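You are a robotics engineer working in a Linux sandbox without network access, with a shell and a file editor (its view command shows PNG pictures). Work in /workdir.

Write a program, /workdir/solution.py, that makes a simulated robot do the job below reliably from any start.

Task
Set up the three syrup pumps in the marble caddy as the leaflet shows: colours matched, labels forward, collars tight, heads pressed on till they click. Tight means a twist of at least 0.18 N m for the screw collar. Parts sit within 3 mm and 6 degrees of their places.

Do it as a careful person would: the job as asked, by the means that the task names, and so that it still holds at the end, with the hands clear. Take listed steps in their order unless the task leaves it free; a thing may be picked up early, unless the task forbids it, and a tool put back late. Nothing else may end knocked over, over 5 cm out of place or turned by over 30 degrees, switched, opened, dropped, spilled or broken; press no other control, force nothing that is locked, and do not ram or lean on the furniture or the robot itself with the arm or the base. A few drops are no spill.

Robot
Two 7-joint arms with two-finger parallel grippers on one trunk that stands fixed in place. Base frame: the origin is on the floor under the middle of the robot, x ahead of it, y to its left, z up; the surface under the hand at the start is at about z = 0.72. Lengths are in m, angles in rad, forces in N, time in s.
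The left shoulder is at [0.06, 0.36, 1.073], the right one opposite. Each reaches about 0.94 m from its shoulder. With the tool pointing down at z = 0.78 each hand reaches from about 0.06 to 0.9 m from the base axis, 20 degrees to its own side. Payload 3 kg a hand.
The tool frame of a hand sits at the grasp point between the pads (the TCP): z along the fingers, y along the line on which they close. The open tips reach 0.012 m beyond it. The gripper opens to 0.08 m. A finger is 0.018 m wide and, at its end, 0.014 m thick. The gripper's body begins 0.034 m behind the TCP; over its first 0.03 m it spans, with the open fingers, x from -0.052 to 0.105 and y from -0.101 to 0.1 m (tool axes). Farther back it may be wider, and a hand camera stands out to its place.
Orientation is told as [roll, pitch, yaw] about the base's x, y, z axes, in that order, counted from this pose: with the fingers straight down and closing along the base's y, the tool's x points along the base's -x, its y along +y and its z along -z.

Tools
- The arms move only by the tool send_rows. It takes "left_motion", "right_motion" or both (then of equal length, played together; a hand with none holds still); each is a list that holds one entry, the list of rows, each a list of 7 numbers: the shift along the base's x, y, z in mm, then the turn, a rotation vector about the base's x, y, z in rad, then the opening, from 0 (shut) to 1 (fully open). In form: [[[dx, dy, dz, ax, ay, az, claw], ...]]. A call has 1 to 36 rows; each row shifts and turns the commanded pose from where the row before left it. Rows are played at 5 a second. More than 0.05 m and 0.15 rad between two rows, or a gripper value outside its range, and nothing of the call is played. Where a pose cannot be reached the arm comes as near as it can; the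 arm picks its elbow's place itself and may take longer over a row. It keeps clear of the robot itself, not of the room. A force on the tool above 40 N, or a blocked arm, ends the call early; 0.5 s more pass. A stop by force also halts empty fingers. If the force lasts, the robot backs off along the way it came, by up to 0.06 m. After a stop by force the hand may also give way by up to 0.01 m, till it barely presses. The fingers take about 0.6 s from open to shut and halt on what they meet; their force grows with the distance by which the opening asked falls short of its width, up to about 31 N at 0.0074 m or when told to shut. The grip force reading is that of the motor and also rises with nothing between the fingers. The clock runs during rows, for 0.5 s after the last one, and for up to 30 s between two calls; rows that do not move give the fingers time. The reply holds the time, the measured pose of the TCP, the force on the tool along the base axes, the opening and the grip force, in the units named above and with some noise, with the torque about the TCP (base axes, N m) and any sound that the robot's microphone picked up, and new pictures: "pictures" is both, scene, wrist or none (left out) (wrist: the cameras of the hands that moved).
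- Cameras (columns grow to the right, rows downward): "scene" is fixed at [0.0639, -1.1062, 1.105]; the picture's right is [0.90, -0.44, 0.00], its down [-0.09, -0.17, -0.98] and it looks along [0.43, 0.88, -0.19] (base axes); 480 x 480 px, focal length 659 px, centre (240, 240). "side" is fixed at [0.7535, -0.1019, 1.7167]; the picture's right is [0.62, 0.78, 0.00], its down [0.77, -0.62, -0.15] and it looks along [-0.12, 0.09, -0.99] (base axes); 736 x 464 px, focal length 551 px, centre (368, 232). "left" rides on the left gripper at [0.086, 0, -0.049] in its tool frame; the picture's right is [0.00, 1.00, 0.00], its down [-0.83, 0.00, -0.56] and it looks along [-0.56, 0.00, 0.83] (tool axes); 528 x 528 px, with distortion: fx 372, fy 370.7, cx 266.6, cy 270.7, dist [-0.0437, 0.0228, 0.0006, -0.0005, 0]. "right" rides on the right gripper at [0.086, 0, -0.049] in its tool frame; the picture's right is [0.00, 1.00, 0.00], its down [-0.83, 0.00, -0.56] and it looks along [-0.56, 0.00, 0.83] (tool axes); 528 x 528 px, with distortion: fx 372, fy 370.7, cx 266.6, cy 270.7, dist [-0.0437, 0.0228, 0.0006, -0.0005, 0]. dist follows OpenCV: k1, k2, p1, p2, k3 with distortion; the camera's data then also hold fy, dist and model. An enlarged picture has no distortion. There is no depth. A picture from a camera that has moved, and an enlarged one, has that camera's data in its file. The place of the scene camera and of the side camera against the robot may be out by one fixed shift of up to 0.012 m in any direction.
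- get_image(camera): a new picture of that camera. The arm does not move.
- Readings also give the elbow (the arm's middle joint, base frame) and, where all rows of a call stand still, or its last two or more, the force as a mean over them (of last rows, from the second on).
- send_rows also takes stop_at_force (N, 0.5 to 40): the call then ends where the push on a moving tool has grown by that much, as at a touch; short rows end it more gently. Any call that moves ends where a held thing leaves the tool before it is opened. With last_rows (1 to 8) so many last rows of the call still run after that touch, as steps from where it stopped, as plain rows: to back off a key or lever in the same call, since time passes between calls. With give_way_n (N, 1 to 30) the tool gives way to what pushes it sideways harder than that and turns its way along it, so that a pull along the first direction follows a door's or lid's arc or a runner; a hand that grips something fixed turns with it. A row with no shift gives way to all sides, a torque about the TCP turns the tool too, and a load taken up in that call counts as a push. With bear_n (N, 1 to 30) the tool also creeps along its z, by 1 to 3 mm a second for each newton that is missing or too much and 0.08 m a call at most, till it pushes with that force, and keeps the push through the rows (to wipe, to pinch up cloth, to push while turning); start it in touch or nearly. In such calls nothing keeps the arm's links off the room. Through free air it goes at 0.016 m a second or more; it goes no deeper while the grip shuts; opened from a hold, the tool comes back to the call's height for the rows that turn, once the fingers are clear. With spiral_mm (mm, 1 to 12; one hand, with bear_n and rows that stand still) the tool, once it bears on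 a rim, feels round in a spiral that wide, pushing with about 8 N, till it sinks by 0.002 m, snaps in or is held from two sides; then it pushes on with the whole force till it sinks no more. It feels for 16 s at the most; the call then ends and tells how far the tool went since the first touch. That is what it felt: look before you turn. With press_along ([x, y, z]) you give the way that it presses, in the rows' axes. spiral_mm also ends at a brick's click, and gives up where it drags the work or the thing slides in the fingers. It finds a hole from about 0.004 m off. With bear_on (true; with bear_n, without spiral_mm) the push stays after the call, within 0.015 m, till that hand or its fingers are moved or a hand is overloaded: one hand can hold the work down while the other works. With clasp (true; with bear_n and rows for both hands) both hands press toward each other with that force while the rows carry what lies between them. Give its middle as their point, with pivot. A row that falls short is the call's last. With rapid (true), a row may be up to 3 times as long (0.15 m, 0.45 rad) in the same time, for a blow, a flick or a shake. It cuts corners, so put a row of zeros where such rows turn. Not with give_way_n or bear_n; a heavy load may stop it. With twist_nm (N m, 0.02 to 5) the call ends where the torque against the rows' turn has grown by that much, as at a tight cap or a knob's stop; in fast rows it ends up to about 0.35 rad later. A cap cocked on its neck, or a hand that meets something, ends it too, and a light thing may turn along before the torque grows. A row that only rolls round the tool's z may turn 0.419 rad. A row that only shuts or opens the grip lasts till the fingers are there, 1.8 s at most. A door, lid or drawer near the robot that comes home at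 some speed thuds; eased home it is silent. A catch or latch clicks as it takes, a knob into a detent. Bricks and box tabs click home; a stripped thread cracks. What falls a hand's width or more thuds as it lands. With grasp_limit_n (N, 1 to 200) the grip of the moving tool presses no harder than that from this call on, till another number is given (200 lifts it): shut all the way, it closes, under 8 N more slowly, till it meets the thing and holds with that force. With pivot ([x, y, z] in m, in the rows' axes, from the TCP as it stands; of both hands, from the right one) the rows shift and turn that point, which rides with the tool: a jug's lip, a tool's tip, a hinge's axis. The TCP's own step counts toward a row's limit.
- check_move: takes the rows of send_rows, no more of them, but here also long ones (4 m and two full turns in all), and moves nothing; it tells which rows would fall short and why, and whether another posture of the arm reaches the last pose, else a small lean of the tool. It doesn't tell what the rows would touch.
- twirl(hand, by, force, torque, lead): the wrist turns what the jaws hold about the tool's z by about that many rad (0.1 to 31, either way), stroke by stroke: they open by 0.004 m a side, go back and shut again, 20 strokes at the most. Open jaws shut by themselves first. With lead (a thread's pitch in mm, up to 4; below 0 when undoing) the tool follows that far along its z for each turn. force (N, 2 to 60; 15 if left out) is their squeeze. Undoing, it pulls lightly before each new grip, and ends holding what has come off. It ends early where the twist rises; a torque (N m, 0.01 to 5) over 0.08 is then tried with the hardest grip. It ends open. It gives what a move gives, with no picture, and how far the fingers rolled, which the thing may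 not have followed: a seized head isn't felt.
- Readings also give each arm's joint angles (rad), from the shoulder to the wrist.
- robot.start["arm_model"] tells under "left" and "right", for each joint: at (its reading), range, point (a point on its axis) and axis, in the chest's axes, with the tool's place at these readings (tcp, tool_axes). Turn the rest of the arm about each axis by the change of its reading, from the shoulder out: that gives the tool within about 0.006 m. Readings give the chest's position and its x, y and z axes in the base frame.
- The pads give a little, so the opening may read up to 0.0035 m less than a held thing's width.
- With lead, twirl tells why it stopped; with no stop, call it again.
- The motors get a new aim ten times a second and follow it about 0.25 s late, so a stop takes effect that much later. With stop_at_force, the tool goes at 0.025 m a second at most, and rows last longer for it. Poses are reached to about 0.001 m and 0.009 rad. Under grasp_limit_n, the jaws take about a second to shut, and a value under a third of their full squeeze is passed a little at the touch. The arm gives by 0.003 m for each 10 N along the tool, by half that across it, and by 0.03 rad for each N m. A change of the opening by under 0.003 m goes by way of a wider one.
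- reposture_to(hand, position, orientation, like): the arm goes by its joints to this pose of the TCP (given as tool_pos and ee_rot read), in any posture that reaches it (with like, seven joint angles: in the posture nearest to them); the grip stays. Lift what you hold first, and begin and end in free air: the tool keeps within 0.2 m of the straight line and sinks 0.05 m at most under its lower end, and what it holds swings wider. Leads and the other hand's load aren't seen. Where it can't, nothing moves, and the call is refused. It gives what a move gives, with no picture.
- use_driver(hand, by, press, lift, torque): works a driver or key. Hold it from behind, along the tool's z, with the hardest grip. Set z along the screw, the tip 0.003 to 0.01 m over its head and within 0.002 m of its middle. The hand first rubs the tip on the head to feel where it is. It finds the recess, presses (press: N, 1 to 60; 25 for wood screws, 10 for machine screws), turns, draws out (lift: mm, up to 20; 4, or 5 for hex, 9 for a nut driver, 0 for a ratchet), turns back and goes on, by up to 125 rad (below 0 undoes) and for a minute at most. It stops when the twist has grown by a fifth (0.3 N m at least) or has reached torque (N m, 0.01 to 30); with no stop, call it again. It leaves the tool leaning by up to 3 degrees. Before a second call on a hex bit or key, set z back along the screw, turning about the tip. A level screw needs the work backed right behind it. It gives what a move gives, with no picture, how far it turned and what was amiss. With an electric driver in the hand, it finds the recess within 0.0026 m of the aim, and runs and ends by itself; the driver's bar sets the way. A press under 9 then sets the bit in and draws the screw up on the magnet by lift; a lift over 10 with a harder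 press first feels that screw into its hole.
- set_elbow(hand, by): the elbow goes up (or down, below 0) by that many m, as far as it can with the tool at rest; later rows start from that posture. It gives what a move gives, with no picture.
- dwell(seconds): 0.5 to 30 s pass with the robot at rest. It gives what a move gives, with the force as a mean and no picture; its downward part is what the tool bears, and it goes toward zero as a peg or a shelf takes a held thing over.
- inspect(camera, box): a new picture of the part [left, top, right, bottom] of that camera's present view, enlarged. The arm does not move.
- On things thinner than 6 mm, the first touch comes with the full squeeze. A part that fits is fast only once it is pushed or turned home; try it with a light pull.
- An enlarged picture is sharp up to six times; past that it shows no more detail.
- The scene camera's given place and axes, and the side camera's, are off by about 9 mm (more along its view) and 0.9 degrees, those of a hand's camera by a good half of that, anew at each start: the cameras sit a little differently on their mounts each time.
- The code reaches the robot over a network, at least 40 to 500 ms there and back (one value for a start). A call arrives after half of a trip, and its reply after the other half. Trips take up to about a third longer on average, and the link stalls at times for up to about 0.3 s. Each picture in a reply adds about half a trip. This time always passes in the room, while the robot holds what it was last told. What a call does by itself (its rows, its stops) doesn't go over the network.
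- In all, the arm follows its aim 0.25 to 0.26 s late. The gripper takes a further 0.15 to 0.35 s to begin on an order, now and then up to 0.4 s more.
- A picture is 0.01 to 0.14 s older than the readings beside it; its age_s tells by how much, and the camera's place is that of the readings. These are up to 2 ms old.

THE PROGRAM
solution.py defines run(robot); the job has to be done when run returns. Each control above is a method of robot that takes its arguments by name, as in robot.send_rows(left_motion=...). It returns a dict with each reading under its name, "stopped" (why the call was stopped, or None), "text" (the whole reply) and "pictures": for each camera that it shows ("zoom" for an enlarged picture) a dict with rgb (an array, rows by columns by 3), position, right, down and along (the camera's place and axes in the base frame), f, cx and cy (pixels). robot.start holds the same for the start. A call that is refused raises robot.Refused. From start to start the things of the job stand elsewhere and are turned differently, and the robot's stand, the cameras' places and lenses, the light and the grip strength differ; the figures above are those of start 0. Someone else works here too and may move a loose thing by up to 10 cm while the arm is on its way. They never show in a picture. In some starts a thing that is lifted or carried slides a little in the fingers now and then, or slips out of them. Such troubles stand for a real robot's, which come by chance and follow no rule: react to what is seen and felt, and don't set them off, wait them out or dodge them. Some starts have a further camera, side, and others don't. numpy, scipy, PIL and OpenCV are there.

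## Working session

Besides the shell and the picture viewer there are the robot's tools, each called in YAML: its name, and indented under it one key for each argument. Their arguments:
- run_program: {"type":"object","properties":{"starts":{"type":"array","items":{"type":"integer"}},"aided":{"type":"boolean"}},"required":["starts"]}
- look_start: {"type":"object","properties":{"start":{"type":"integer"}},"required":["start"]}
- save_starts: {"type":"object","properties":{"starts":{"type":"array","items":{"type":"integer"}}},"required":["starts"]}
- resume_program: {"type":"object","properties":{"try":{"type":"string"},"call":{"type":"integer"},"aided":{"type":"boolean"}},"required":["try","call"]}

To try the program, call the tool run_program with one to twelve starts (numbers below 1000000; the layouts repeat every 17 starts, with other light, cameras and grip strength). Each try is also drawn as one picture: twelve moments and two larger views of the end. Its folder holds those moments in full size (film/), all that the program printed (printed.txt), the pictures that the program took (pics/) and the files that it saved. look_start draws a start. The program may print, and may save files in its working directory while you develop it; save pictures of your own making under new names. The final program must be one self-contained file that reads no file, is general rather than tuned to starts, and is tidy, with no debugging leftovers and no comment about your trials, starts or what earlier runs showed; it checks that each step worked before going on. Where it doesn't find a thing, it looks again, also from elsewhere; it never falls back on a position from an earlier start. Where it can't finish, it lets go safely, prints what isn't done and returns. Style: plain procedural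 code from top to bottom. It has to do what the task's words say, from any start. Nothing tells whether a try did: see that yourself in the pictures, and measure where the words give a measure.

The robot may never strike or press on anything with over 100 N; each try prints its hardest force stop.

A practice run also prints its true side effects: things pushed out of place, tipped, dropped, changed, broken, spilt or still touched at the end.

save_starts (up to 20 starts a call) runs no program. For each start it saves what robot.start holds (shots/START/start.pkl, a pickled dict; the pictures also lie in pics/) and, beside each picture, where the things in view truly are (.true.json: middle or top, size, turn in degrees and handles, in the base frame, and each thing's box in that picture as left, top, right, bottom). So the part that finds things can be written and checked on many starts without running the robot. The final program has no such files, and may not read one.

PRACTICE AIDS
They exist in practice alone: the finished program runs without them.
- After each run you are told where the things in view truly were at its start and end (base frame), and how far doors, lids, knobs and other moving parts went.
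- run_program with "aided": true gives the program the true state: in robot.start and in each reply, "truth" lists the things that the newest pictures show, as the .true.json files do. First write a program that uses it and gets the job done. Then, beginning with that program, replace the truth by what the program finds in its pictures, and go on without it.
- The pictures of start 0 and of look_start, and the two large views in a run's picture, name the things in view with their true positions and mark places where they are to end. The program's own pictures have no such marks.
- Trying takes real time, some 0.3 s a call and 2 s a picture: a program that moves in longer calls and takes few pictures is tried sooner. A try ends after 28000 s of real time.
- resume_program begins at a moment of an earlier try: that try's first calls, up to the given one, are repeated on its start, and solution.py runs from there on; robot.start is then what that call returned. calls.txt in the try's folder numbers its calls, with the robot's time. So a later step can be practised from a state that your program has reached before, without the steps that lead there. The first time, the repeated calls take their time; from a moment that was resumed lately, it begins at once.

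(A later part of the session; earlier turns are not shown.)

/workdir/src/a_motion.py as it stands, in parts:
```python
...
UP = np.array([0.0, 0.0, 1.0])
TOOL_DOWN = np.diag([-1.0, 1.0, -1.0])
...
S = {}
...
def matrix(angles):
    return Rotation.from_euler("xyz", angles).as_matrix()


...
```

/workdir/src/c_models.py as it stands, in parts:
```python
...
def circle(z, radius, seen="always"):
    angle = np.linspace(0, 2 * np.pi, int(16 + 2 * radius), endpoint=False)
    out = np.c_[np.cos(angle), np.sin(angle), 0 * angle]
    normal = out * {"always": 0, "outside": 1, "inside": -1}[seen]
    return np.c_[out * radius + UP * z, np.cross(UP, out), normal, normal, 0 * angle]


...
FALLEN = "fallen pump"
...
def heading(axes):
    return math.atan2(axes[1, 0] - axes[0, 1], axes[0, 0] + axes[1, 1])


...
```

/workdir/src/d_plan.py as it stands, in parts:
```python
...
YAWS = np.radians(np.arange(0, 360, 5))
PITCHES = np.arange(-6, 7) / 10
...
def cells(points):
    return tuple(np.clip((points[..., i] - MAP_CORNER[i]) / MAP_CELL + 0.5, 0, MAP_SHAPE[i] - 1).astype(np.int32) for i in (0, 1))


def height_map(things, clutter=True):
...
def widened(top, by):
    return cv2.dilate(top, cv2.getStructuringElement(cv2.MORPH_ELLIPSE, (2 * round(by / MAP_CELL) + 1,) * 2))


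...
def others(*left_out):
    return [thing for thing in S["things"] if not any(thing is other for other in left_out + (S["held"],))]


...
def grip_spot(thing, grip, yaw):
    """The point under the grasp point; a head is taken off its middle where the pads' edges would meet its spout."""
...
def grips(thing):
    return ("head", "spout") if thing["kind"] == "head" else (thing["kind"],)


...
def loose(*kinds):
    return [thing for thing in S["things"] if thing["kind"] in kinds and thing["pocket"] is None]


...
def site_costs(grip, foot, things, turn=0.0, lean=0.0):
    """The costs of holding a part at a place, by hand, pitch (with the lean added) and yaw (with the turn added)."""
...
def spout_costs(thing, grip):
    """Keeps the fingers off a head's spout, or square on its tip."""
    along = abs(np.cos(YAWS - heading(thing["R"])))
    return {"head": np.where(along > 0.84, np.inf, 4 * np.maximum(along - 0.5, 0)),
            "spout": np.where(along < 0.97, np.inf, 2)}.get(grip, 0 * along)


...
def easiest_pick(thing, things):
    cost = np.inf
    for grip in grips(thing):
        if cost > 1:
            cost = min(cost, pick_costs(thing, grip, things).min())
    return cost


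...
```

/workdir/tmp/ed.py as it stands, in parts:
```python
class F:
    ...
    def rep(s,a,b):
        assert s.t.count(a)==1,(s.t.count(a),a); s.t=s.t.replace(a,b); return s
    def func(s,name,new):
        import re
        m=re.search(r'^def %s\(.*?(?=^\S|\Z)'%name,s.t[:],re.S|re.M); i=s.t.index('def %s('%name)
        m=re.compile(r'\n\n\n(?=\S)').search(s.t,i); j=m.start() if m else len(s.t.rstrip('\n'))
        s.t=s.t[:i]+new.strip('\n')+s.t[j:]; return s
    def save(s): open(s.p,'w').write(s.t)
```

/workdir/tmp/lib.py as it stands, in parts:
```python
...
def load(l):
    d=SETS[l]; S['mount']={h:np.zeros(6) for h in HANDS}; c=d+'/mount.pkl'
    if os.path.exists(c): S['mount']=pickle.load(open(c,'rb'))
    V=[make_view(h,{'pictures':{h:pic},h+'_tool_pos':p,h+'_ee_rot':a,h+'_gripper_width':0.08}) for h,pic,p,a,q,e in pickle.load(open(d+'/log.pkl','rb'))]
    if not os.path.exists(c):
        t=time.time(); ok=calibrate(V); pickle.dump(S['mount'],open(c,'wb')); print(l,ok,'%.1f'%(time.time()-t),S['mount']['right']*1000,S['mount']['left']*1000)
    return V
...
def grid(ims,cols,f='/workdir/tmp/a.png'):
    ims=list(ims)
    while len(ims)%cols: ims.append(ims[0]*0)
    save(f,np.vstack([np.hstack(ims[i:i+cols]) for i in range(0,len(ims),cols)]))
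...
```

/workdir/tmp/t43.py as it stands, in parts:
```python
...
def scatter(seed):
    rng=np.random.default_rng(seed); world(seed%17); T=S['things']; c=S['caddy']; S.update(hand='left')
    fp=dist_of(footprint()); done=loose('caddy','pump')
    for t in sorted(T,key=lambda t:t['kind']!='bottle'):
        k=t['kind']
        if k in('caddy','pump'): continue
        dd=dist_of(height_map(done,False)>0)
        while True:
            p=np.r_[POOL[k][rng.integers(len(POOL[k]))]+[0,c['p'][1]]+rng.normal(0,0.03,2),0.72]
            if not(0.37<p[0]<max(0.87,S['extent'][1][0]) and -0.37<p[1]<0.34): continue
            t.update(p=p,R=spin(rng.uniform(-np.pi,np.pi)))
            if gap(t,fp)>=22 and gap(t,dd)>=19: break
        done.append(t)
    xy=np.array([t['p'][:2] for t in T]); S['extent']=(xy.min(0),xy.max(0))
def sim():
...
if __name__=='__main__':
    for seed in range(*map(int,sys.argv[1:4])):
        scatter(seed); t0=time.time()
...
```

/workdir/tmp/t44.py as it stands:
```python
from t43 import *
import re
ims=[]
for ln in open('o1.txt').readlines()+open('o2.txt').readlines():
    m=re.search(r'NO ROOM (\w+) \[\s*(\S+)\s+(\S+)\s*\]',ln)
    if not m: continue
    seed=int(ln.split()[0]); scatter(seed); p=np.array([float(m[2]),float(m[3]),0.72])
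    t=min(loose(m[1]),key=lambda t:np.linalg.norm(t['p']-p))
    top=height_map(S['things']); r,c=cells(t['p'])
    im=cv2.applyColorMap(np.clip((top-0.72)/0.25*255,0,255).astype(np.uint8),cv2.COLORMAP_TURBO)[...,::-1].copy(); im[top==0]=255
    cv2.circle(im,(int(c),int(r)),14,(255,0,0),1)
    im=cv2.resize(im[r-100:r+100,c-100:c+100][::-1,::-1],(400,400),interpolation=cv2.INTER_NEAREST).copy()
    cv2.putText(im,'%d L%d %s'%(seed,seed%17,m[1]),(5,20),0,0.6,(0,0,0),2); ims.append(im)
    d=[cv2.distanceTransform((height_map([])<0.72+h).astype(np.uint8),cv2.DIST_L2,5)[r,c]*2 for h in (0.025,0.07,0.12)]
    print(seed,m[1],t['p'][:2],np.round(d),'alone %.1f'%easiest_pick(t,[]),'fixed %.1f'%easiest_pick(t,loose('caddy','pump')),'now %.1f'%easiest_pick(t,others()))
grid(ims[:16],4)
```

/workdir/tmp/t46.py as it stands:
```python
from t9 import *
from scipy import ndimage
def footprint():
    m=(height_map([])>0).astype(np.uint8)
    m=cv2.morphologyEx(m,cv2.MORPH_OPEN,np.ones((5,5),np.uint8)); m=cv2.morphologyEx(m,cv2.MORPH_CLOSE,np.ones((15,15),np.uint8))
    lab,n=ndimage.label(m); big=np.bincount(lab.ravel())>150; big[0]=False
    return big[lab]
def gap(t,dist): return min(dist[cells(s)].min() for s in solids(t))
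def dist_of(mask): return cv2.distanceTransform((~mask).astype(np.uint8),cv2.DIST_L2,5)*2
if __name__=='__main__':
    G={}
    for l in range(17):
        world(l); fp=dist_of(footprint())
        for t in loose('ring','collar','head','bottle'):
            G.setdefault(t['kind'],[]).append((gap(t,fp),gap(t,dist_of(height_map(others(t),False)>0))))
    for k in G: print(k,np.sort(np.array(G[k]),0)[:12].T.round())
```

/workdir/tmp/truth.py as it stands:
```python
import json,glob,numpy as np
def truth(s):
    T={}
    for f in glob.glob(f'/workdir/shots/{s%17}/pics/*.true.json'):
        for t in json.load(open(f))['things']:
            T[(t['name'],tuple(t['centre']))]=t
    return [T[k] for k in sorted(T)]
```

```bash
cd /workdir/tmp; sleep 500; cat o1.txt o2.txt | wc -l; grep -h "Winf" o1.txt o2.txt | cut -c1-330; cat o1.txt o2.txt | awk '{print substr($4,2)}' | sort -n | tr '\n' ' '
```

```text
98
2 L2 14s Winf  <r 6.5l+4 @0.41,-0.07> |B -0.3 -0.4 0.2 |R -0.4 -0.3 NO ROOM ring [0.63 0.29]
36 L2 15s Winf  |B -0.4 -0.4 -0.4 |R 0.3r-1 3.5l-2 NO ROOM ring [0.54 0.25]
64 L13 25s Winf  |B -0.3 0.5 1.4l+1 |R 0.8l-1 -0.0l-1 <r 4.2r+5 @0.49,-0.10> -0.4 |P 0.1 0.4l-1 0.1 |C 0.2 0.5 NO ROOM collar [0.79 0.19]
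70 L2 46s Winf  <r 2.3l-2 @0.40,-0.07> |B -0.4 -0.4 -0.4 |R -0.4 -0.4 2.3l+2 |P -0.2l+1 0.1 0.1 |C 0.3r-1 0.0 0.0l+1 |H -0.4 0.0l-1 NO ROOM head [ 0.81 -0.07]
72 L4 12s Winf  |B -0.4 -0.1 0.1 |R -0.4 0.0 NO ROOM ring [0.69 0.18]
86 L1 11s Winf  |B -0.4 -0.4 -0.2l-1 |R -0.3 2.6l-2 NO ROOM ring [0.6  0.23]
3 L3 32s Winf  |B 2.5r-3 1.3l-2 <b 0.9 @0.39,0.02> 0.8r+1 |R 2.9r-3 <r 2.1 @0.46,-0.10> 1.6l-2 0.8r-1 |P 3.1l-3 1.8l-2 4.7r-3 |C 1.5l-2 3.1r-3 0.7r-1 |H <h 1.9 @0.54,-0.13> 1.3l-2 0.8r-1 NO ROOM head [ 0.78 -0.32]
9 L9 33s Winf  <b 1.2 @0.41,0.15> <r 1.0 @0.41,-0.26> |B -0.3 0.3r+1 1.0l-2 |R 0.0 0.0 0.7r-1 |P 0.1 0.1 0.1 |C 0.0 0.5 NO ROOM collar [ 0.87 -0.32]
13 L13 14s Winf  |B -0.3 -0.1l-1 -0.3 |R 0.4l-1 0.5l-1 NO ROOM ring [0.71 0.28]
19 L2 32s Winf  <c 1.7l-1 @0.38,-0.01> |B -0.4 -0.3 1.0l+2 |R -0.0l-1 0.2r-1 0.1 |P -0.2l+1 0.1 0.1 |C -0.4 -0.0l-1 NO ROOM collar [ 0.81 -0.07]
35 L1 26s Winf  <r 2.7 @0.41,-0.14> <c 3.1l+3 @0.41,-0.00> |B -0.3 0.9l+2 <b 3.3r-4 @0.41,0.11> -0.3 |R -0.1 -0.4 NO ROOM ring [0.54 0.24]
67 L16 35s Winf  <h 1.2 @0.39,-0.11> |B 0.1 -0.4 0.7l-2 |R 0.0 0.1 0.0 |P 0.1 0.1 1.1l-2 |C -0.4 0.0 0.2 |H -0.3 0.0 NO ROOM head [ 0.86 -0.37]
77 L9 9s Winf  |B -0.3 -0.1l-1 0.8l-2 |R 0.0 1.7r-2 NO ROOM ring [0.85 0.04]
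inf inf inf inf inf inf inf inf inf inf inf inf inf 0.8 0.9 1.2 1.2 1.3 1.3 1.4 1.4 1.4 1.5 1.6 1.6 1.7 1.7 1.7 1.7 1.9 1.9 1.9 1.9 2.0 2.0 2.1 2.2 2.2 2.2 2.3 2.3 2.4 2.4 2.4 2.4 2.5 2.6 2.6 2.6 2.6 2.6 2.6 2.6 2.6 2.8 2.8 2.8 2.9 2.9 2.9 3.0 3.0 3.1 3.1 3.2 3.2 3.3 3.3 3.4 3.5 3.6 3.7 3.9 4.1 4.2 4.3 4.7 4.7 4.7 4.7 4.8 4.8 4.9 5.0 5.2 5.4 5.6 5.8 6.4 6.5 6.7 6.8 6.8 6.9 7.1 8.2 8.3 10.2 
```

```bash
cd /workdir/tmp && export OMP_NUM_THREADS=1 OPENBLAS_NUM_THREADS=1; sleep 60; cp o1.txt base1.txt; cp o2.txt base2.txt; python t44.py
```

```text
2 ring [0.63 0.29] [ 18.  18. 278.] alone inf fixed inf now inf
36 ring [0.54 0.25] [ 56.  56. 362.] alone 4.3 fixed inf now inf
64 collar [0.79 0.19] [ 36.  46. 122.] alone inf fixed inf now inf
70 head [ 0.81 -0.07] [55. 59. 92.] alone inf fixed inf now inf
72 ring [0.69 0.18] [43. 43. 55.] alone inf fixed inf now inf
86 ring [0.6  0.23] [ 48.  48. 352.] alone inf fixed inf now inf
3 head [ 0.78 -0.32] [46. 46. 53.] alone inf fixed inf now inf
9 collar [ 0.87 -0.32] [ 63.  83. 116.] alone inf fixed inf now inf
13 ring [0.71 0.28] [ 38.  38. 109.] alone inf fixed inf now inf
19 collar [ 0.81 -0.07] [59. 62. 96.] alone inf fixed inf now inf
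35 ring [0.54 0.24] [ 20.  24. 406.] alone inf fixed inf now inf
67 head [ 0.86 -0.37] [ 76.  93. 104.] alone inf fixed inf now inf
77 ring [0.85 0.04] [ 41.  76. 100.] alone inf fixed inf now inf
```

View /workdir/tmp/a.png

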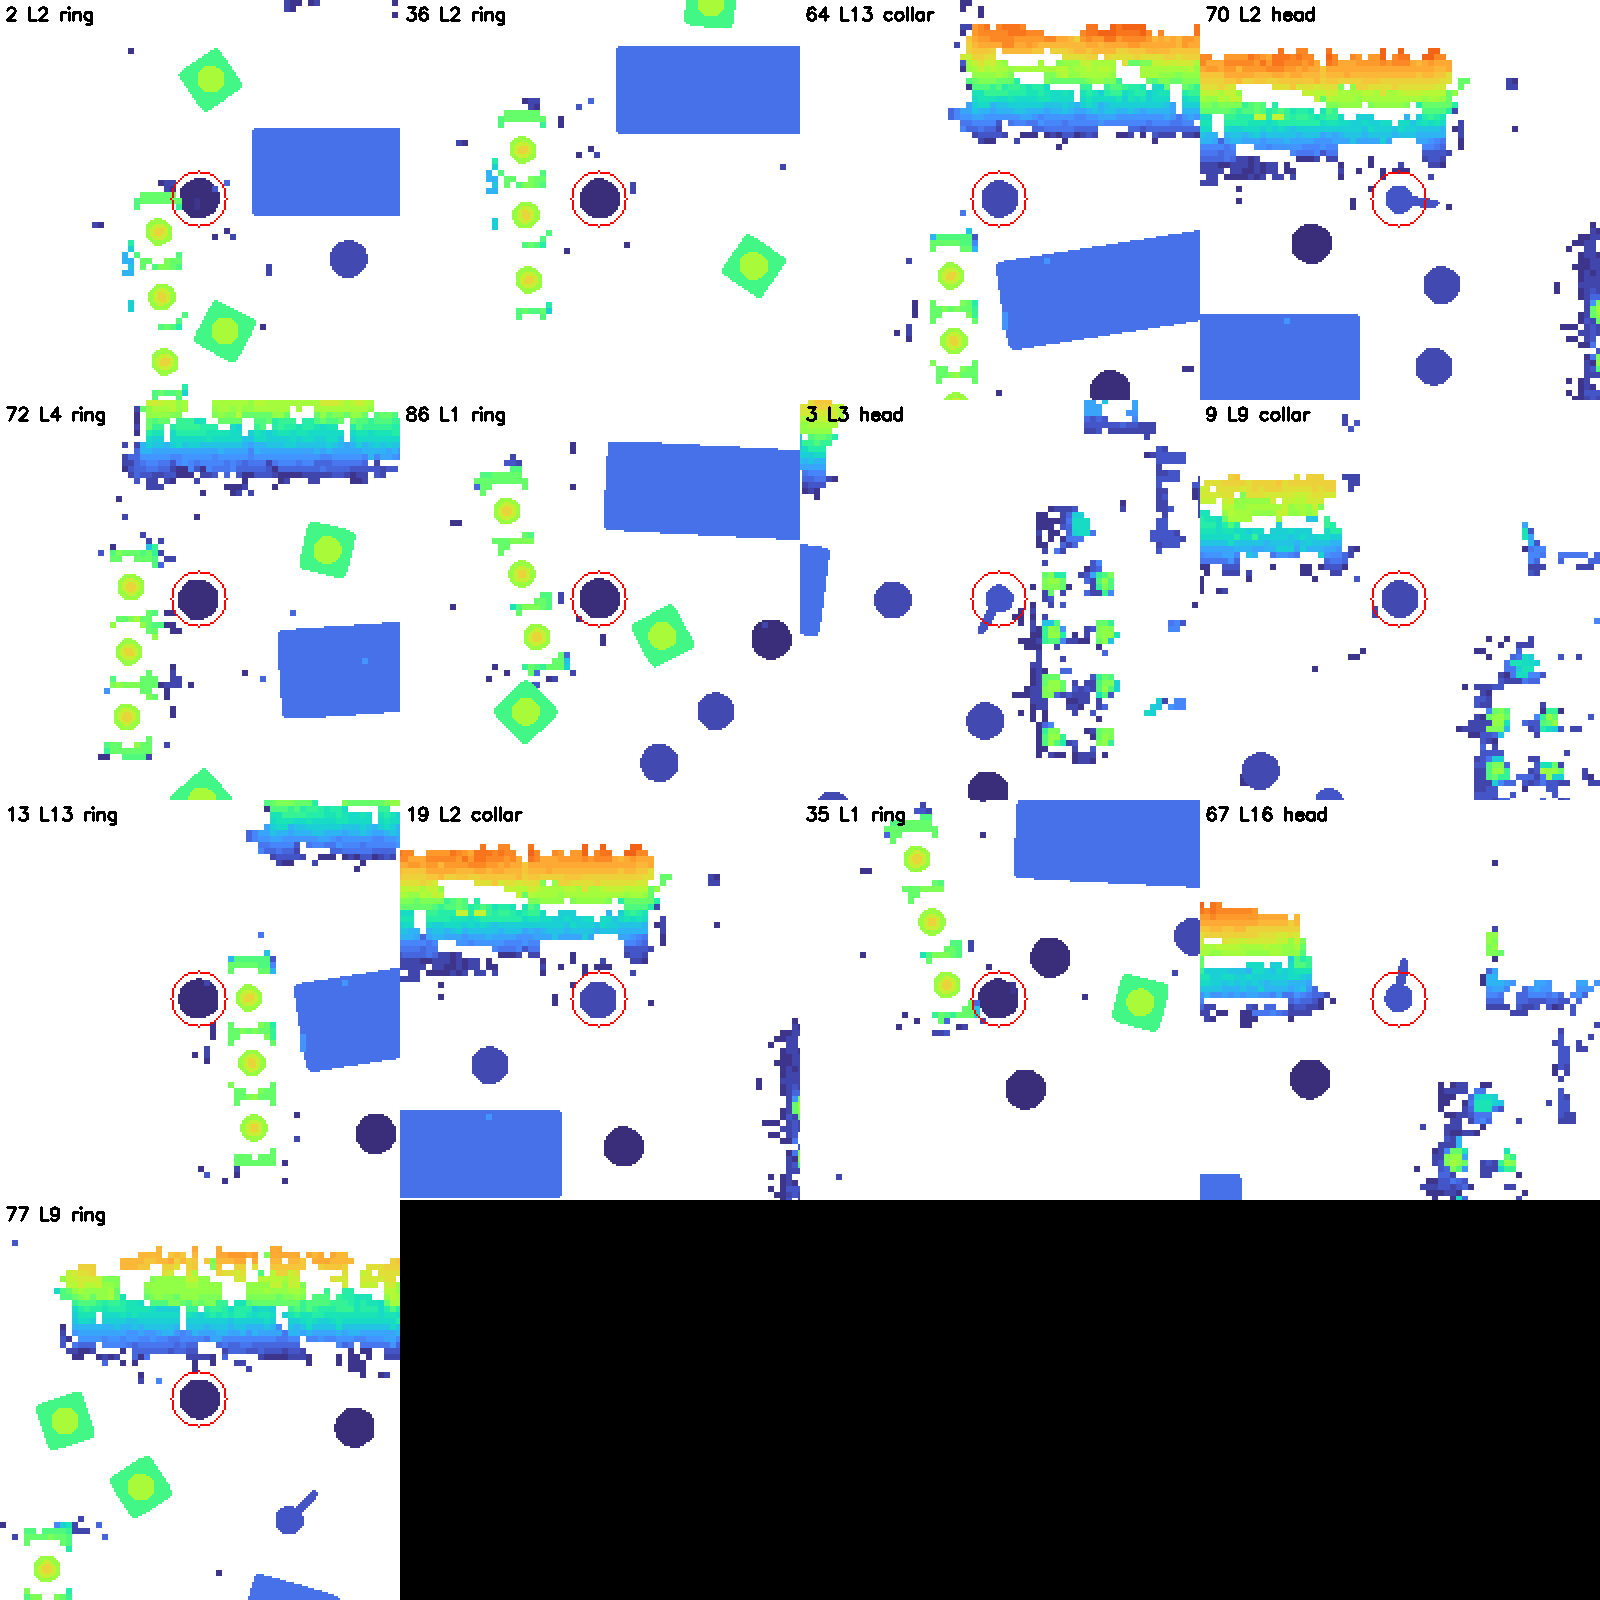

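```bash
cd /workdir/tmp && export OMP_NUM_THREADS=1 OPENBLAS_NUM_THREADS=1; python - <<'EOF'
s=open('t46.py').read()
s=s.replace("    return big[lab]\n",'''    m=big[lab].astype(np.uint8); P=np.array([t['p'] for t in loose('pump')]); c=P.mean(0); u=np.linalg.svd(P-c)[2][0]; v=np.cross(UP,u)
    Q=np.array([c+a*0.103*u+b*0.022*v for a,b in((1,1),(1,-1),(-1,-1),(-1,1))])
    cv2.fillConvexPoly(m,np.column_stack(cells(Q)[::-1]),1)
    return m>0
''')
open('t46.py','w').write(s)
s=open('t43.py').read()
s=s.replace("    xy=np.array","    P=S['clutter']; top=height_map(T,False); S['clutter']=P[P[:,2]>np.maximum(widened(top,0.016)[cells(P)]+0.012,np.where(widened(top,0.03)[cells(P)]>0,0.745,0))]\n    xy=np.array")
open('t43.py','w').write(s)
EOF
python t46.py
cat > t47.py <<'EOF'
from t43 import *
out=[]; n=0
for seed in range(int(sys.argv[1]),340,2):
    scatter(seed); fixed=loose('caddy','pump'); n+=1
    d=cv2.distanceTransform((height_map(fixed)<0.79).astype(np.uint8),cv2.DIST_L2,5)*2
    for t in loose('ring','collar','head'):
        if d[cells(t['p'])]<110 or t['p'][0]>0.8:
            c=easiest_pick(t,fixed)
            if c>6: out.append((seed,t,fixed,S['clutter'],c))
pickle.dump(out,open('hard%s.pkl'%sys.argv[1],'wb')); print(n,len(out),sum(o[-1]==np.inf for o in out))
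EOF
timeout 570 python t47.py 0 & timeout 570 python t47.py 1; wait
```

```text
ring [[26. 28. 30. 36. 40. 41. 42. 43. 43. 44. 45. 48.]
 [24. 26. 26. 26. 27. 28. 28. 28. 30. 32. 33. 33.]]
head [[20. 22. 28. 28. 28. 30. 30. 32. 34. 36. 38. 39.]
 [20. 24. 26. 26. 29. 30. 31. 32. 32. 33. 33. 34.]]
collar [[29. 33. 38. 40. 42. 48. 48. 56. 57. 59. 63. 66.]
 [18. 22. 26. 26. 26. 26. 27. 30. 30. 32. 32. 32.]]
bottle [[20. 22. 24. 26. 26. 28. 28. 29. 29. 30. 30. 32.]
 [16. 16. 20. 20. 22. 24. 24. 26. 26. 26. 27. 27.]]
170 10 9
170 10 10
```

```bash
cd /workdir/tmp && export OMP_NUM_THREADS=1 OPENBLAS_NUM_THREADS=1; cat > t48.py <<'EOF'
from t43 import *
import lib
H=sum([pickle.load(open('hard%d.pkl'%i,'rb')) for i in (0,1)],[])
P0,M0,J0=lib.PITCHES,lib.MARGINS,lib.JAW_ROOM
def ev(t,fixed,P=P0,M=M0,J=J0,off=(0,)):
    lib.PITCHES,lib.MARGINS,lib.JAW_ROOM=P,M,J; best=np.inf
    ahead=np.c_[np.cos(YAWS),np.sin(YAWS),0*YAWS]
    for g in grips(t):
        for o in off:
            if o and g=='head': 
                sl=ahead@-t['R'][:,1]; spot=t['p']+ahead*o; sc=np.where((abs(np.cos(YAWS-heading(t['R'])))>0.84)|((abs(sl)>0.5)&(abs(sl)<0.78)&(sl*o>0)),np.inf,0)
            else: spot=grip_spot(t,g,YAWS)+ahead*o; sc=spout_costs(t,g)
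            best=min(best,(site_costs(g,spot,fixed)+sc).min())
    return best
M1=((-0.002,np.inf),(0.0015,12))+M0[1:]; P1=np.arange(-9,10)/10; P2=np.arange(-18,19)/20
ims=[]
for seed,t,fixed,cl,c in H:
    S.update(clutter=cl,table=0.72); top=height_map(fixed+[t]); r,cc=cells(t['p'])
    print(seed,t['kind'],t['p'][:2],'base %.1f | P.9 %.1f  Pfine %.1f  M0 %.1f  J8 %.1f  off %.1f | off+M0 %.1f  off+P.9 %.1f all %.1f'%(c,ev(t,fixed,P=P1),ev(t,fixed,P=P2),ev(t,fixed,M=M1),ev(t,fixed,J=0.008),ev(t,fixed,off=(-0.0055,0.0055)),ev(t,fixed,M=M1,off=(-0.0055,0,0.0055)),ev(t,fixed,P=P1,off=(-0.0055,0,0.0055)),ev(t,fixed,P1,M1,0.008,(-0.0055,0,0.0055))),flush=True)
    im=cv2.applyColorMap(np.clip((top-0.72)/0.25*255,0,255).astype(np.uint8),cv2.COLORMAP_TURBO)[...,::-1].copy(); im[top==0]=255
    cv2.circle(im,(int(cc),int(r)),14,(255,0,0),1)
    im=cv2.resize(im[r-80:r+80,cc-80:cc+80][::-1,::-1],(320,320),interpolation=cv2.INTER_NEAREST).copy()
    cv2.putText(im,'%d L%d %s'%(seed,seed%17,t['kind']),(5,20),0,0.6,(0,0,0),2); ims.append(im)
grid(ims,5)
EOF
python t48.py
```

```text
72 ring [0.69 0.18] base inf | P.9 inf  Pfine inf  M0 inf  J8 inf  off inf | off+M0 13.3  off+P.9 inf all 13.3
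108 ring [0.85 0.01] base inf | P.9 inf  Pfine inf  M0 inf  J8 inf  off inf | off+M0 inf  off+P.9 8.3 all 8.9
166 ring [0.79 0.02] base inf | P.9 inf  Pfine 5.1  M0 13.1  J8 6.6  off 5.3 | off+M0 5.3  off+P.9 5.3 all 4.9
166 ring [0.59 0.16] base inf | P.9 inf  Pfine 6.8  M0 inf  J8 inf  off inf | off+M0 12.3  off+P.9 6.4 all 4.5
196 ring [0.61 0.12] base inf | P.9 inf  Pfine inf  M0 12.5  J8 inf  off inf | off+M0 12.2  off+P.9 inf all 12.2
210 ring [0.73 0.14] base inf | P.9 inf  Pfine 4.4  M0 12.3  J8 inf  off 4.2 | off+M0 4.2  off+P.9 4.2 all 4.2
210 ring [ 0.85 -0.06] base inf | P.9 inf  Pfine inf  M0 15.0  J8 inf  off inf | off+M0 14.7  off+P.9 inf all 14.2
214 collar [0.83 0.13] base inf | P.9 5.9  Pfine 5.9  M0 13.8  J8 inf  off 7.0 | off+M0 7.0  off+P.9 5.0 all 5.0
232 ring [0.68 0.13] base inf | P.9 inf  Pfine inf  M0 inf  J8 inf  off inf | off+M0 inf  off+P.9 inf all inf
268 ring [0.8  0.23] base inf | P.9 inf  Pfine inf  M0 13.3  J8 inf  off inf | off+M0 12.5  off+P.9 inf all 12.5
67 head [ 0.86 -0.37] base inf | P.9 inf  Pfine inf  M0 12.7  J8 inf  off 5.7 | off+M0 5.7  off+P.9 5.7 all 5.7
77 ring [0.85 0.04] base inf | P.9 8.1  Pfine 8.1  M0 15.4  J8 inf  off 4.0 | off+M0 4.0  off+P.9 4.0 all 4.0
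145 ring [0.55 0.11] base inf | P.9 6.4  Pfine 4.1  M0 12.1  J8 inf  off 4.1 | off+M0 4.1  off+P.9 4.1 all 4.1
155 head [ 0.66 -0.21] base 6.9 | P.9 5.9  Pfine 5.9  M0 6.9  J8 4.7  off 4.4 | off+M0 4.4  off+P.9 3.9 all 3.9
181 ring [0.67 0.13] base inf | P.9 inf  Pfine inf  M0 inf  J8 inf  off inf | off+M0 inf  off+P.9 inf all inf
217 ring [0.8  0.05] base inf | P.9 inf  Pfine 5.2  M0 13.0  J8 inf  off inf | off+M0 12.9  off+P.9 inf all 5.8
243 ring [0.7  0.13] base inf | P.9 inf  Pfine inf  M0 12.9  J8 inf  off inf | off+M0 12.8  off+P.9 inf all 12.8
253 ring [0.68 0.18] base inf | P.9 inf  Pfine inf  M0 inf  J8 inf  off inf | off+M0 inf  off+P.9 inf all inf
307 ring [0.74 0.26] base inf | P.9 inf  Pfine inf  M0 12.2  J8 inf  off inf | off+M0 12.1  off+P.9 inf all 12.1
327 ring [0.66 0.19] base inf | P.9 inf  Pfine inf  M0 inf  J8 inf  off inf | off+M0 inf  off+P.9 inf all 14.4
```

View /workdir/tmp/a.png

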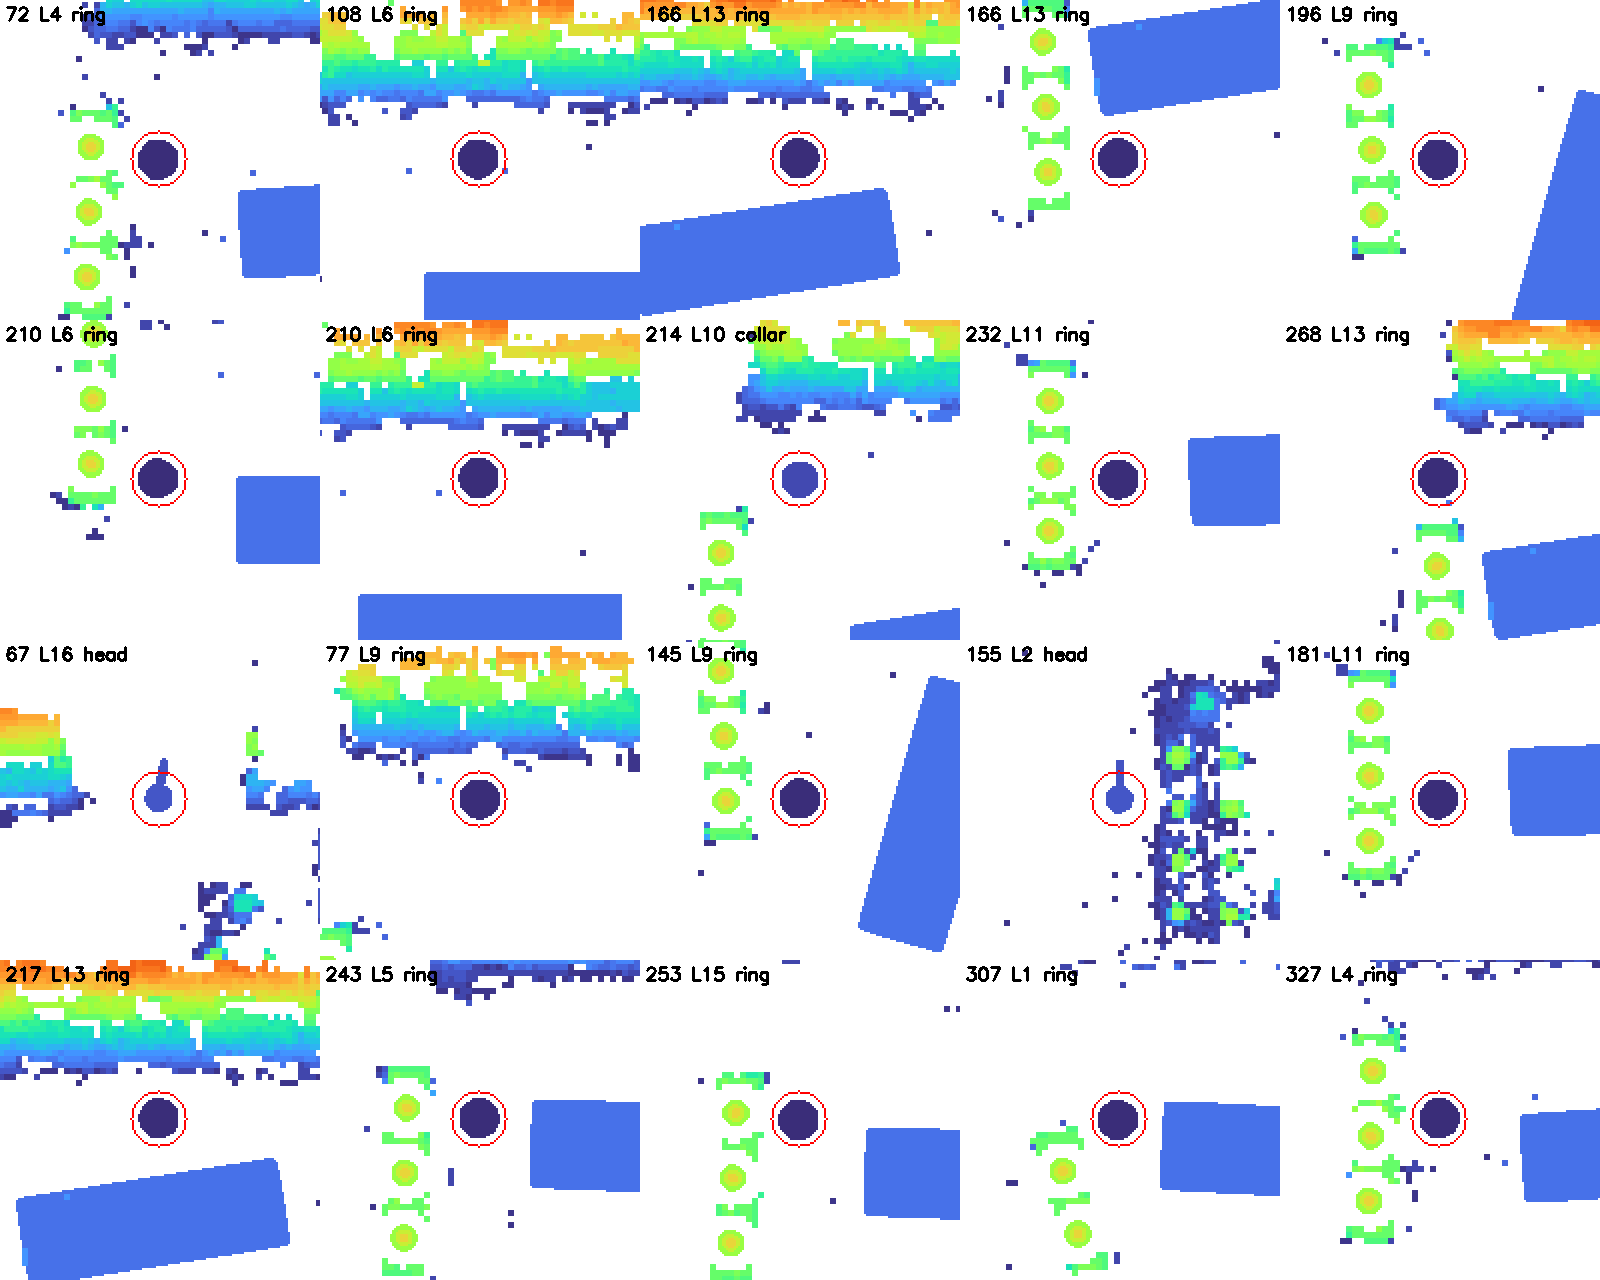

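```bash
cd /workdir/tmp && cat ed.py && rm -rf ../src_v3 && cp -r ../src ../src_v3 && grep -n "grip_spot\|spout_costs\|np.inf\|grips(" ../src/*.py | cut -c1-170; python - <<'EOF'
from lib import *
a=matrix([0,0.3,0])@TOOL_DOWN; print('tool z at pitch +0.3, yaw 0:',a[:,2],'tool x',a[:,0])
EOF
```

```text
class F:
    def __init__(s,n):
        import glob; s.p=glob.glob('/workdir/src/%s*.py'%n)[0]; s.t=open(s.p).read()
    def rep(s,a,b):
        assert s.t.count(a)==1,(s.t.count(a),a); s.t=s.t.replace(a,b); return s
    def func(s,name,new):
        import re
        m=re.search(r'^def %s\(.*?(?=^\S|\Z)'%name,s.t[:],re.S|re.M); i=s.t.index('def %s('%name)
        m=re.compile(r'\n\n\n(?=\S)').search(s.t,i); j=m.start() if m else len(s.t.rstrip('\n'))
        s.t=s.t[:i]+new.strip('\n')+s.t[j:]; return s
    def save(s): open(s.p,'w').write(s.t)
../src/d_plan.py:21:MARGINS = ((0.0015, np.inf), (0.005, 4.0), (0.010, 1.5), (0.018, 0.5))
../src/d_plan.py:108:    return np.where((stretch > 0.706) | (stretch < 0.28) | (twist > 2.65), np.inf, costs)
../src/d_plan.py:123:    nearness[body[..., 2].min(1, initial=9) < S["table"] + 0.008] = np.inf
../src/d_plan.py:133:def grip_spot(thing, grip, yaw):
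../src/d_plan.py:142:def grips(thing):
../src/d_plan.py:198:def spout_costs(thing, grip):
../src/d_plan.py:201:    return {"head": np.where(along > 0.84, np.inf, 4 * np.maximum(along - 0.5, 0)),
../src/d_plan.py:202:            "spout": np.where(along < 0.97, np.inf, 2)}.get(grip, 0 * along)
../src/d_plan.py:206:    return site_costs(grip, grip_spot(thing, grip, YAWS), [other for other in things if other is not thing]) + spout_costs(thing, grip)
../src/d_plan.py:210:    cost = np.inf
../src/d_plan.py:211:    for grip in grips(thing):
../src/d_plan.py:247:    costs[low[cells(spots)] < 0.045] = np.inf
../src/d_plan.py:251:        costs[np.linalg.norm(spots - chosen[-1][0], axis=1) < 0.09] = np.inf
../src/d_plan.py:258:    picks = {grip: pick_costs(thing, grip, others()) for grip in grips(thing)}
../src/d_plan.py:263:            second = (np.roll(there[kind], -steps, axis=2) + spout_costs(thing, kind) + seats if kind in FACING
../src/d_plan.py:275:            and easiest_pick(other, others()) < np.inf]
../src/d_plan.py:299:    picks = site_costs(FALLEN, pump["p"], others(pump), yaw)[..., :1] + np.where(PITCHES < 0.15, np.inf, 0)[:, None]
../src/d_plan.py:328:    in_the_way = plan["cost"] == np.inf and blocker(part)
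../src/e_stock.py:132:    if costs.min() == np.inf:
../src/f_job.py:74:    above = grip_spot(thing, grip, yaw) + UP * (height + 0.085)
../src/f_job.py:79:    above = grip_spot(thing, grip, yaw) + UP * (HEIGHT[kind] + 0.017 + 0.009 * abs(pitch))
../src/f_job.py:82:    point = grip_spot(thing, grip, yaw) + UP * height
../src/f_job.py:264:    if costs.min() == np.inf:
../src/f_job.py:296:    if plan["cost"] == np.inf:
tool z at pitch +0.3, yaw 0: [-0.3   0.   -0.96] tool x [-0.96  0.    0.3 ]
```

```bash
cd /workdir/tmp && export OMP_NUM_THREADS=1 OPENBLAS_NUM_THREADS=1; python - <<'EOF'
from ed import F
f=F('d_')
f.rep('''# The width and height of each grip, and the ledge that the fingertips stay above; "spout" is a head taken lengthwise.
GRIPS = {"bottle": (0.025, 0.118, 0.100), "ring": (0.038, 0.0, 0.0), "pump": (0.014, 0.129, 0.114),
         "collar": (0.035, 0.018, 0.0), "head": (0.026, 0.021, 0.0), "spout": (0.051, 0.021, 0.0), FALLEN: (0.014, 0.014, 0.0)}
''','''# The width and height of each grip, and the ledge that the fingertips stay above.
# For tight spots there are "rim", a ring taken off its middle, and "spout", a head taken lengthwise.
GRIPS = {"bottle": (0.025, 0.118, 0.100), "ring": (0.038, 0.0, 0.0), "rim": (0.038, 0.0, 0.0), "pump": (0.014, 0.129, 0.114),
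         "collar": (0.035, 0.018, 0.0), "head": (0.026, 0.021, 0.0), "spout": (0.051, 0.021, 0.0), FALLEN: (0.014, 0.014, 0.0)}
''')
f.rep("AWKWARD = 2.5\n","AWKWARD, CRAMPED = 2.5, 40\n")
f.rep("MARGINS = ((0.0015, np.inf),","MARGINS = ((-0.002, np.inf), (0.0015, CRAMPED),")
f.func('grip_spot','''
def grip_spot(thing, grip, pitch, yaw):
    """The point under the grasp point; a head is taken off its middle where the pads' edges would meet its spout."""
    spout, ahead = -thing["R"][:, 1], np.stack([np.cos(yaw), np.sin(yaw), 0 * yaw], -1)
    if grip == "head":
        slant = (ahead @ spout)[..., None]
        return thing["p"] - ahead * np.sign(slant) * np.interp(abs(slant), (0.5, 0.78), (0.0055, 0))
    if grip == "rim":
        return thing["p"] + ahead * np.sign(pitch)[..., None] * 0.005
    return thing["p"] + spout * (0.0125 if grip == "spout" else 0)
''')
f.rep('''return ("head", "spout") if thing["kind"] == "head" else (thing["kind"],)''','''return {"ring": ("ring", "rim"), "head": ("head", "spout")}.get(thing["kind"], (thing["kind"],))''')
f.func('spout_costs','''
def grip_costs(thing, grip):
    """Prefers the plain grips, and keeps the fingers off a head's spout or square on its tip."""
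    along = abs(np.cos(YAWS - heading(thing["R"])))
    return {"head": np.where(along > 0.84, np.inf, 4 * np.maximum(along - 0.5, 0)),
            "spout": np.where(along < 0.97, np.inf, 2), "rim": 4}.get(grip, 0)
''')
f.func('pick_costs','''
def pick_costs(thing, grip, things):
    spots = grip_spot(thing, grip, *np.meshgrid(PITCHES, YAWS, indexing="ij"))
    return site_costs(grip, spots, [other for other in things if other is not thing]) + grip_costs(thing, grip)
''')
f.rep("spout_costs(thing, kind)","grip_costs(thing, kind)")
f.func('blocker','''
def blocker(thing):
    """The loose thing that is most in the way of taking this one, if any is."""
    near = [other for other in loose("bottle", "ring", "collar", "head") if other is not thing and other["moves"] < 2
            and np.linalg.norm(other["p"] - thing["p"]) < (0.3 if other["kind"] == "bottle" else 0.07)
            and easiest_pick(other, others()) < np.inf]
    if easiest_pick(thing, others(*near)) + 0.5 >= easiest_pick(thing, others()):
        return None
    return min(near, key=lambda other: min(easiest_pick(thing, others(other)), 50) + np.linalg.norm(other["p"] - thing["p"]))
''')
f.rep('''plan["cost"] == np.inf and blocker(part)''','''plan["cost"] > CRAMPED - 1 and blocker(part)''')
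f.save()
f=F('f_')
f.t=f.t.replace("grip_spot(thing, grip, yaw)","grip_spot(thing, grip, pitch, yaw)"); f.save()
EOF
sed -i 's/range(\*map(int,sys.argv\[1:4\]))/(range(*map(int,sys.argv[1:4])) if sys.argv[1]!="L" else map(int,sys.argv[2:]))/' t43.py
(timeout 560 python t43.py L 72 108 166 196 210 214 232 268 2 36 64 70 86 > o1.txt 2>&1 &) ; timeout 560 python t43.py L 67 77 145 155 181 217 243 253 307 327 3 9 13 19 35 > o2.txt 2>&1; sleep 5; cat o1.txt o2.txt | cut -c1-300
```

```text
72 L4 36s W45.8  |B -0.4 -0.1 0.1 |R -0.4 0.0 <r 45.8l-2 @0.44,-0.09> -0.3 |P 0.1 0.1 1.2 |C 0.0 0.0 0.8r+1 |H -0.3 0.1 0.3
108 L6 14s Winf  |B 0.2 -0.0l-1 -0.3 |R -0.2 0.0 NO ROOM ring [0.85 0.01]
166 L13 59s W49.8  <r 12.7r+3 @0.58,0.07> <b 1.9 @0.41,0.20> <r 49.8r-2 @0.59,-0.05> |B -0.3 -0.1l-1 -0.3 |R -0.3 -0.0l-1 1.1 |P 0.1 0.4l-1 0.1 |C -0.4 -0.4 0.0 |H 0.1 0.8l-1 0.4r-1
196 L9 59s W41.9  <b 2.4l+2 @0.38,0.13> <h 3.3r-3 @0.39,-0.24> |B -0.4 -0.4 1.5l+2 |R 0.1 -0.2l-1 41.9r-3 |P 0.1 0.1 0.1 |C 0.0 0.0 0.2r-1 |H 0.0 -0.2 4.5r-2
210 L6 43s W44.9  <r 8.8l-1 @0.41,-0.09> <r 44.9r+5 @0.41,-0.27> <h 3.4 @0.57,-0.04> <r 5.1r+4 @0.41,0.17> |B -0.1l-1 0.1 0.1 |R 0.6r-1 0.0 -0.4 |P 0.1 0.5l-2 2.9l-3 |C -0.1l-1 -0.4 0.3r-1 |H 0.0 -0.3 2.7r-1
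214 L10 30s W42.0  <b 0.9l-2 @0.41,-0.17> <r 5.9r+5 @0.53,-0.15> |B 0.1 0.1 -0.3 |R 0.0 -0.4 0.8r+1 |P 1.3l-2 0.1 0.1 |C 0.6 0.1 42.0l+2 |H 0.0 0.1 2.4r+2
232 L11 26s Winf  <b 1.6r-3 @0.41,-0.22> <h 2.7r+4 @0.41,0.17> |B 0.1 0.0 2.2l-3 |R 0.0 -0.2l-1 NO ROOM ring [0.68 0.13]
268 L13 39s W41.7  <h 1.4r-1 @0.42,-0.19> <c 3.5 @0.45,0.20> |B -0.2 -0.1l-1 -0.4 |R 0.3r-1 0.2 41.7l+1 |P 0.1 0.4l-1 0.1 |C -0.4 -0.4 0.4 |H 0.1 0.7l-1 0.3r-1
2 L2 27s W2.0  |B -0.3 -0.4 -0.4 |R 2.0l-2 1.2l-2 1.5r-1 |P -0.2l+1 0.1 0.1 |C -0.4 0.1 0.5 |H 0.2l-1 0.3r+1 0.9
36 L2 46s W4.3  <r 4.3l-3 @0.41,0.21> |B -0.4 -0.4 -0.4 |R -0.4 0.3r-1 3.5l-2 |P -0.2l+1 0.1 0.1 |C -0.4 -0.2l+1 0.4 |H -0.3 0.0l-1 0.1
64 L13 29s W2.1  |B -0.3 -0.0l-1 -0.3 |R 0.0 0.1 2.1r-2 |P 0.1 0.4l-1 0.1 |C 0.0 -0.4 -0.1l-1 |H -0.3 -0.1 0.4
70 L2 43s W6.3  <r 2.3l-2 @0.40,-0.07> |B -0.4 -0.4 -0.4 |R -0.4 -0.4 2.3l+2 |P -0.2l+1 0.1 0.1 |C 0.3r-1 0.0 0.0l+1 |H -0.4 0.0l-1 <h 6.3r-3 @0.52,-0.11> -0.3
86 L1 52s W5.4  <r 4.7l+6 @0.38,0.15> <b 1.5 @0.41,-0.16> <r 5.4l+4 @0.57,-0.02> |B 0.0 -0.4 -0.4 |R -0.4 -0.4 -0.4 |P 0.1 0.1 0.1 |C 0.5 -0.4 3.8l-3 |H 1.3r+1 0.9l-2 <s 4.4r-3 @0.55,-0.11> -0.3
67 L16 46s W42.4  <h 1.2 @0.39,-0.11> |B 0.1 -0.4 0.7l-2 |R 0.0 0.1 0.0 |P 0.1 0.1 1.1l-2 |C -0.4 0.0 0.2 |H -0.3 0.0 42.4r-3
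77 L9 56s W46.6  <b 1.5l-1 @0.41,0.14> <b 1.4 @0.41,-0.13> <b 3.6l+2 @0.60,0.08> <b 2.6 @0.60,0.08> |B -0.4 -0.2 -0.4 |R 0.0 1.7r-2 <r 46.6l+6 @0.41,0.14> -0.4 |P 0.1 0.1 0.1 |C 0.0 0.0 0.0 |H 0.0 0.3r-1 0.9r+1
145 L9 57s W9.8  <b 0.4r-1 @0.39,-0.25> <b 1.7 @0.39,-0.11> <r 7.5l+5 @0.77,0.01> <r 9.8r-1 @0.60,-0.19> |B 0.0 -0.4 -0.3 |R 0.0 0.4r-1 1.1l-1 |P 0.1 0.1 0.1 |C 0.5 0.3l+1 0.9r-1 |H 0.0 0.1 0.6
155 L2 41s W7.4  <r 2.5r+4 @0.47,-0.04> |B -0.3 -0.4 0.3l+1 |R -0.4 -0.4 -0.3 |P -0.2l+1 0.1 0.1 |C -0.4 0.2r-1 0.0 |H 0.1 3.5r-3 <s 7.4r-2 @0.47,-0.04> -0.4
181 L11 16s Winf  |B 0.1 0.4r+1 <b 1.1l-2 @0.41,0.15> 0.3r-1 |R -0.4 -0.2l-1 NO ROOM ring [0.67 0.13]
217 L13 32s W41.9  <r 41.9l+3 @0.38,-0.02> |B -0.3 -0.0l-1 -0.3 |R -0.3 -0.1l-1 0.4r-1 |P 0.1 0.4l-1 0.1 |C 0.3r-1 -0.4 0.5 |H 1.3l-1 2.4r-1 <h 3.0r-3 @0.54,-0.06> -0.4
243 L5 57s W43.6  <b 1.6l-2 @0.41,-0.15> <c 3.3r-1 @0.41,-0.25> <r 43.6 @0.56,-0.02> |B -0.3 -0.4 0.0 |R 0.0 0.0 0.0 |P 0.2 0.1 1.2l-2 |C 0.0 -0.3 -0.4 |H 1.2 0.1 3.5r-2
253 L15 24s Winf  <h 1.2r-1 @0.44,-0.17> |B -0.3 -0.3 -0.1l-1 |R -0.4 0.5 NO ROOM ring [0.68 0.18]
307 L1 89s W40.7  <r 40.7l+2 @0.41,0.17> <h 4.1l+3 @0.41,0.27> <c 1.8r-1 @0.41,0.08> <h 2.9r+1 @0.58,-0.02> <b 1.7 @0.50,0.15> <b 1.7 @0.50,0.15> |B -0.3 -0.3 1.8l+2 |R -0.4 -0.3 4.1r-1 |P 0.1 0.1 0.1 |C -0.4 -0.3 0.3l+1 |H 0.1 -0.3 -0.3
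327 L4 18s Winf  |B -0.4 -0.2 -0.3 |R 0.0 1.6l+1 NO ROOM ring [0.66 0.19]
3 L3 43s W9.4  |B 2.5r-3 1.3l-2 <b 0.9 @0.39,0.02> 0.8r+1 |R 2.9r-3 <r 2.1 @0.46,-0.10> 1.6l-2 0.8r-1 |P 3.1l-3 1.8l-2 4.7r-3 |C 1.5l-2 3.1r-3 0.7r-1 |H <h 1.9 @0.54,-0.13> 1.3l-2 0.8r-1 <h 9.4r-4 @0.58,-0.11> 2.4r-3
9 L9 50s W2.0  <b 1.2 @0.41,0.15> <r 1.0 @0.41,-0.26> |B -0.3 0.3r+1 1.0l-2 |R 0.0 0.0 0.7r-1 |P 0.1 0.1 0.1 |C 0.0 0.0 2.0r-2 |H 0.0 0.1 1.1r+1
```

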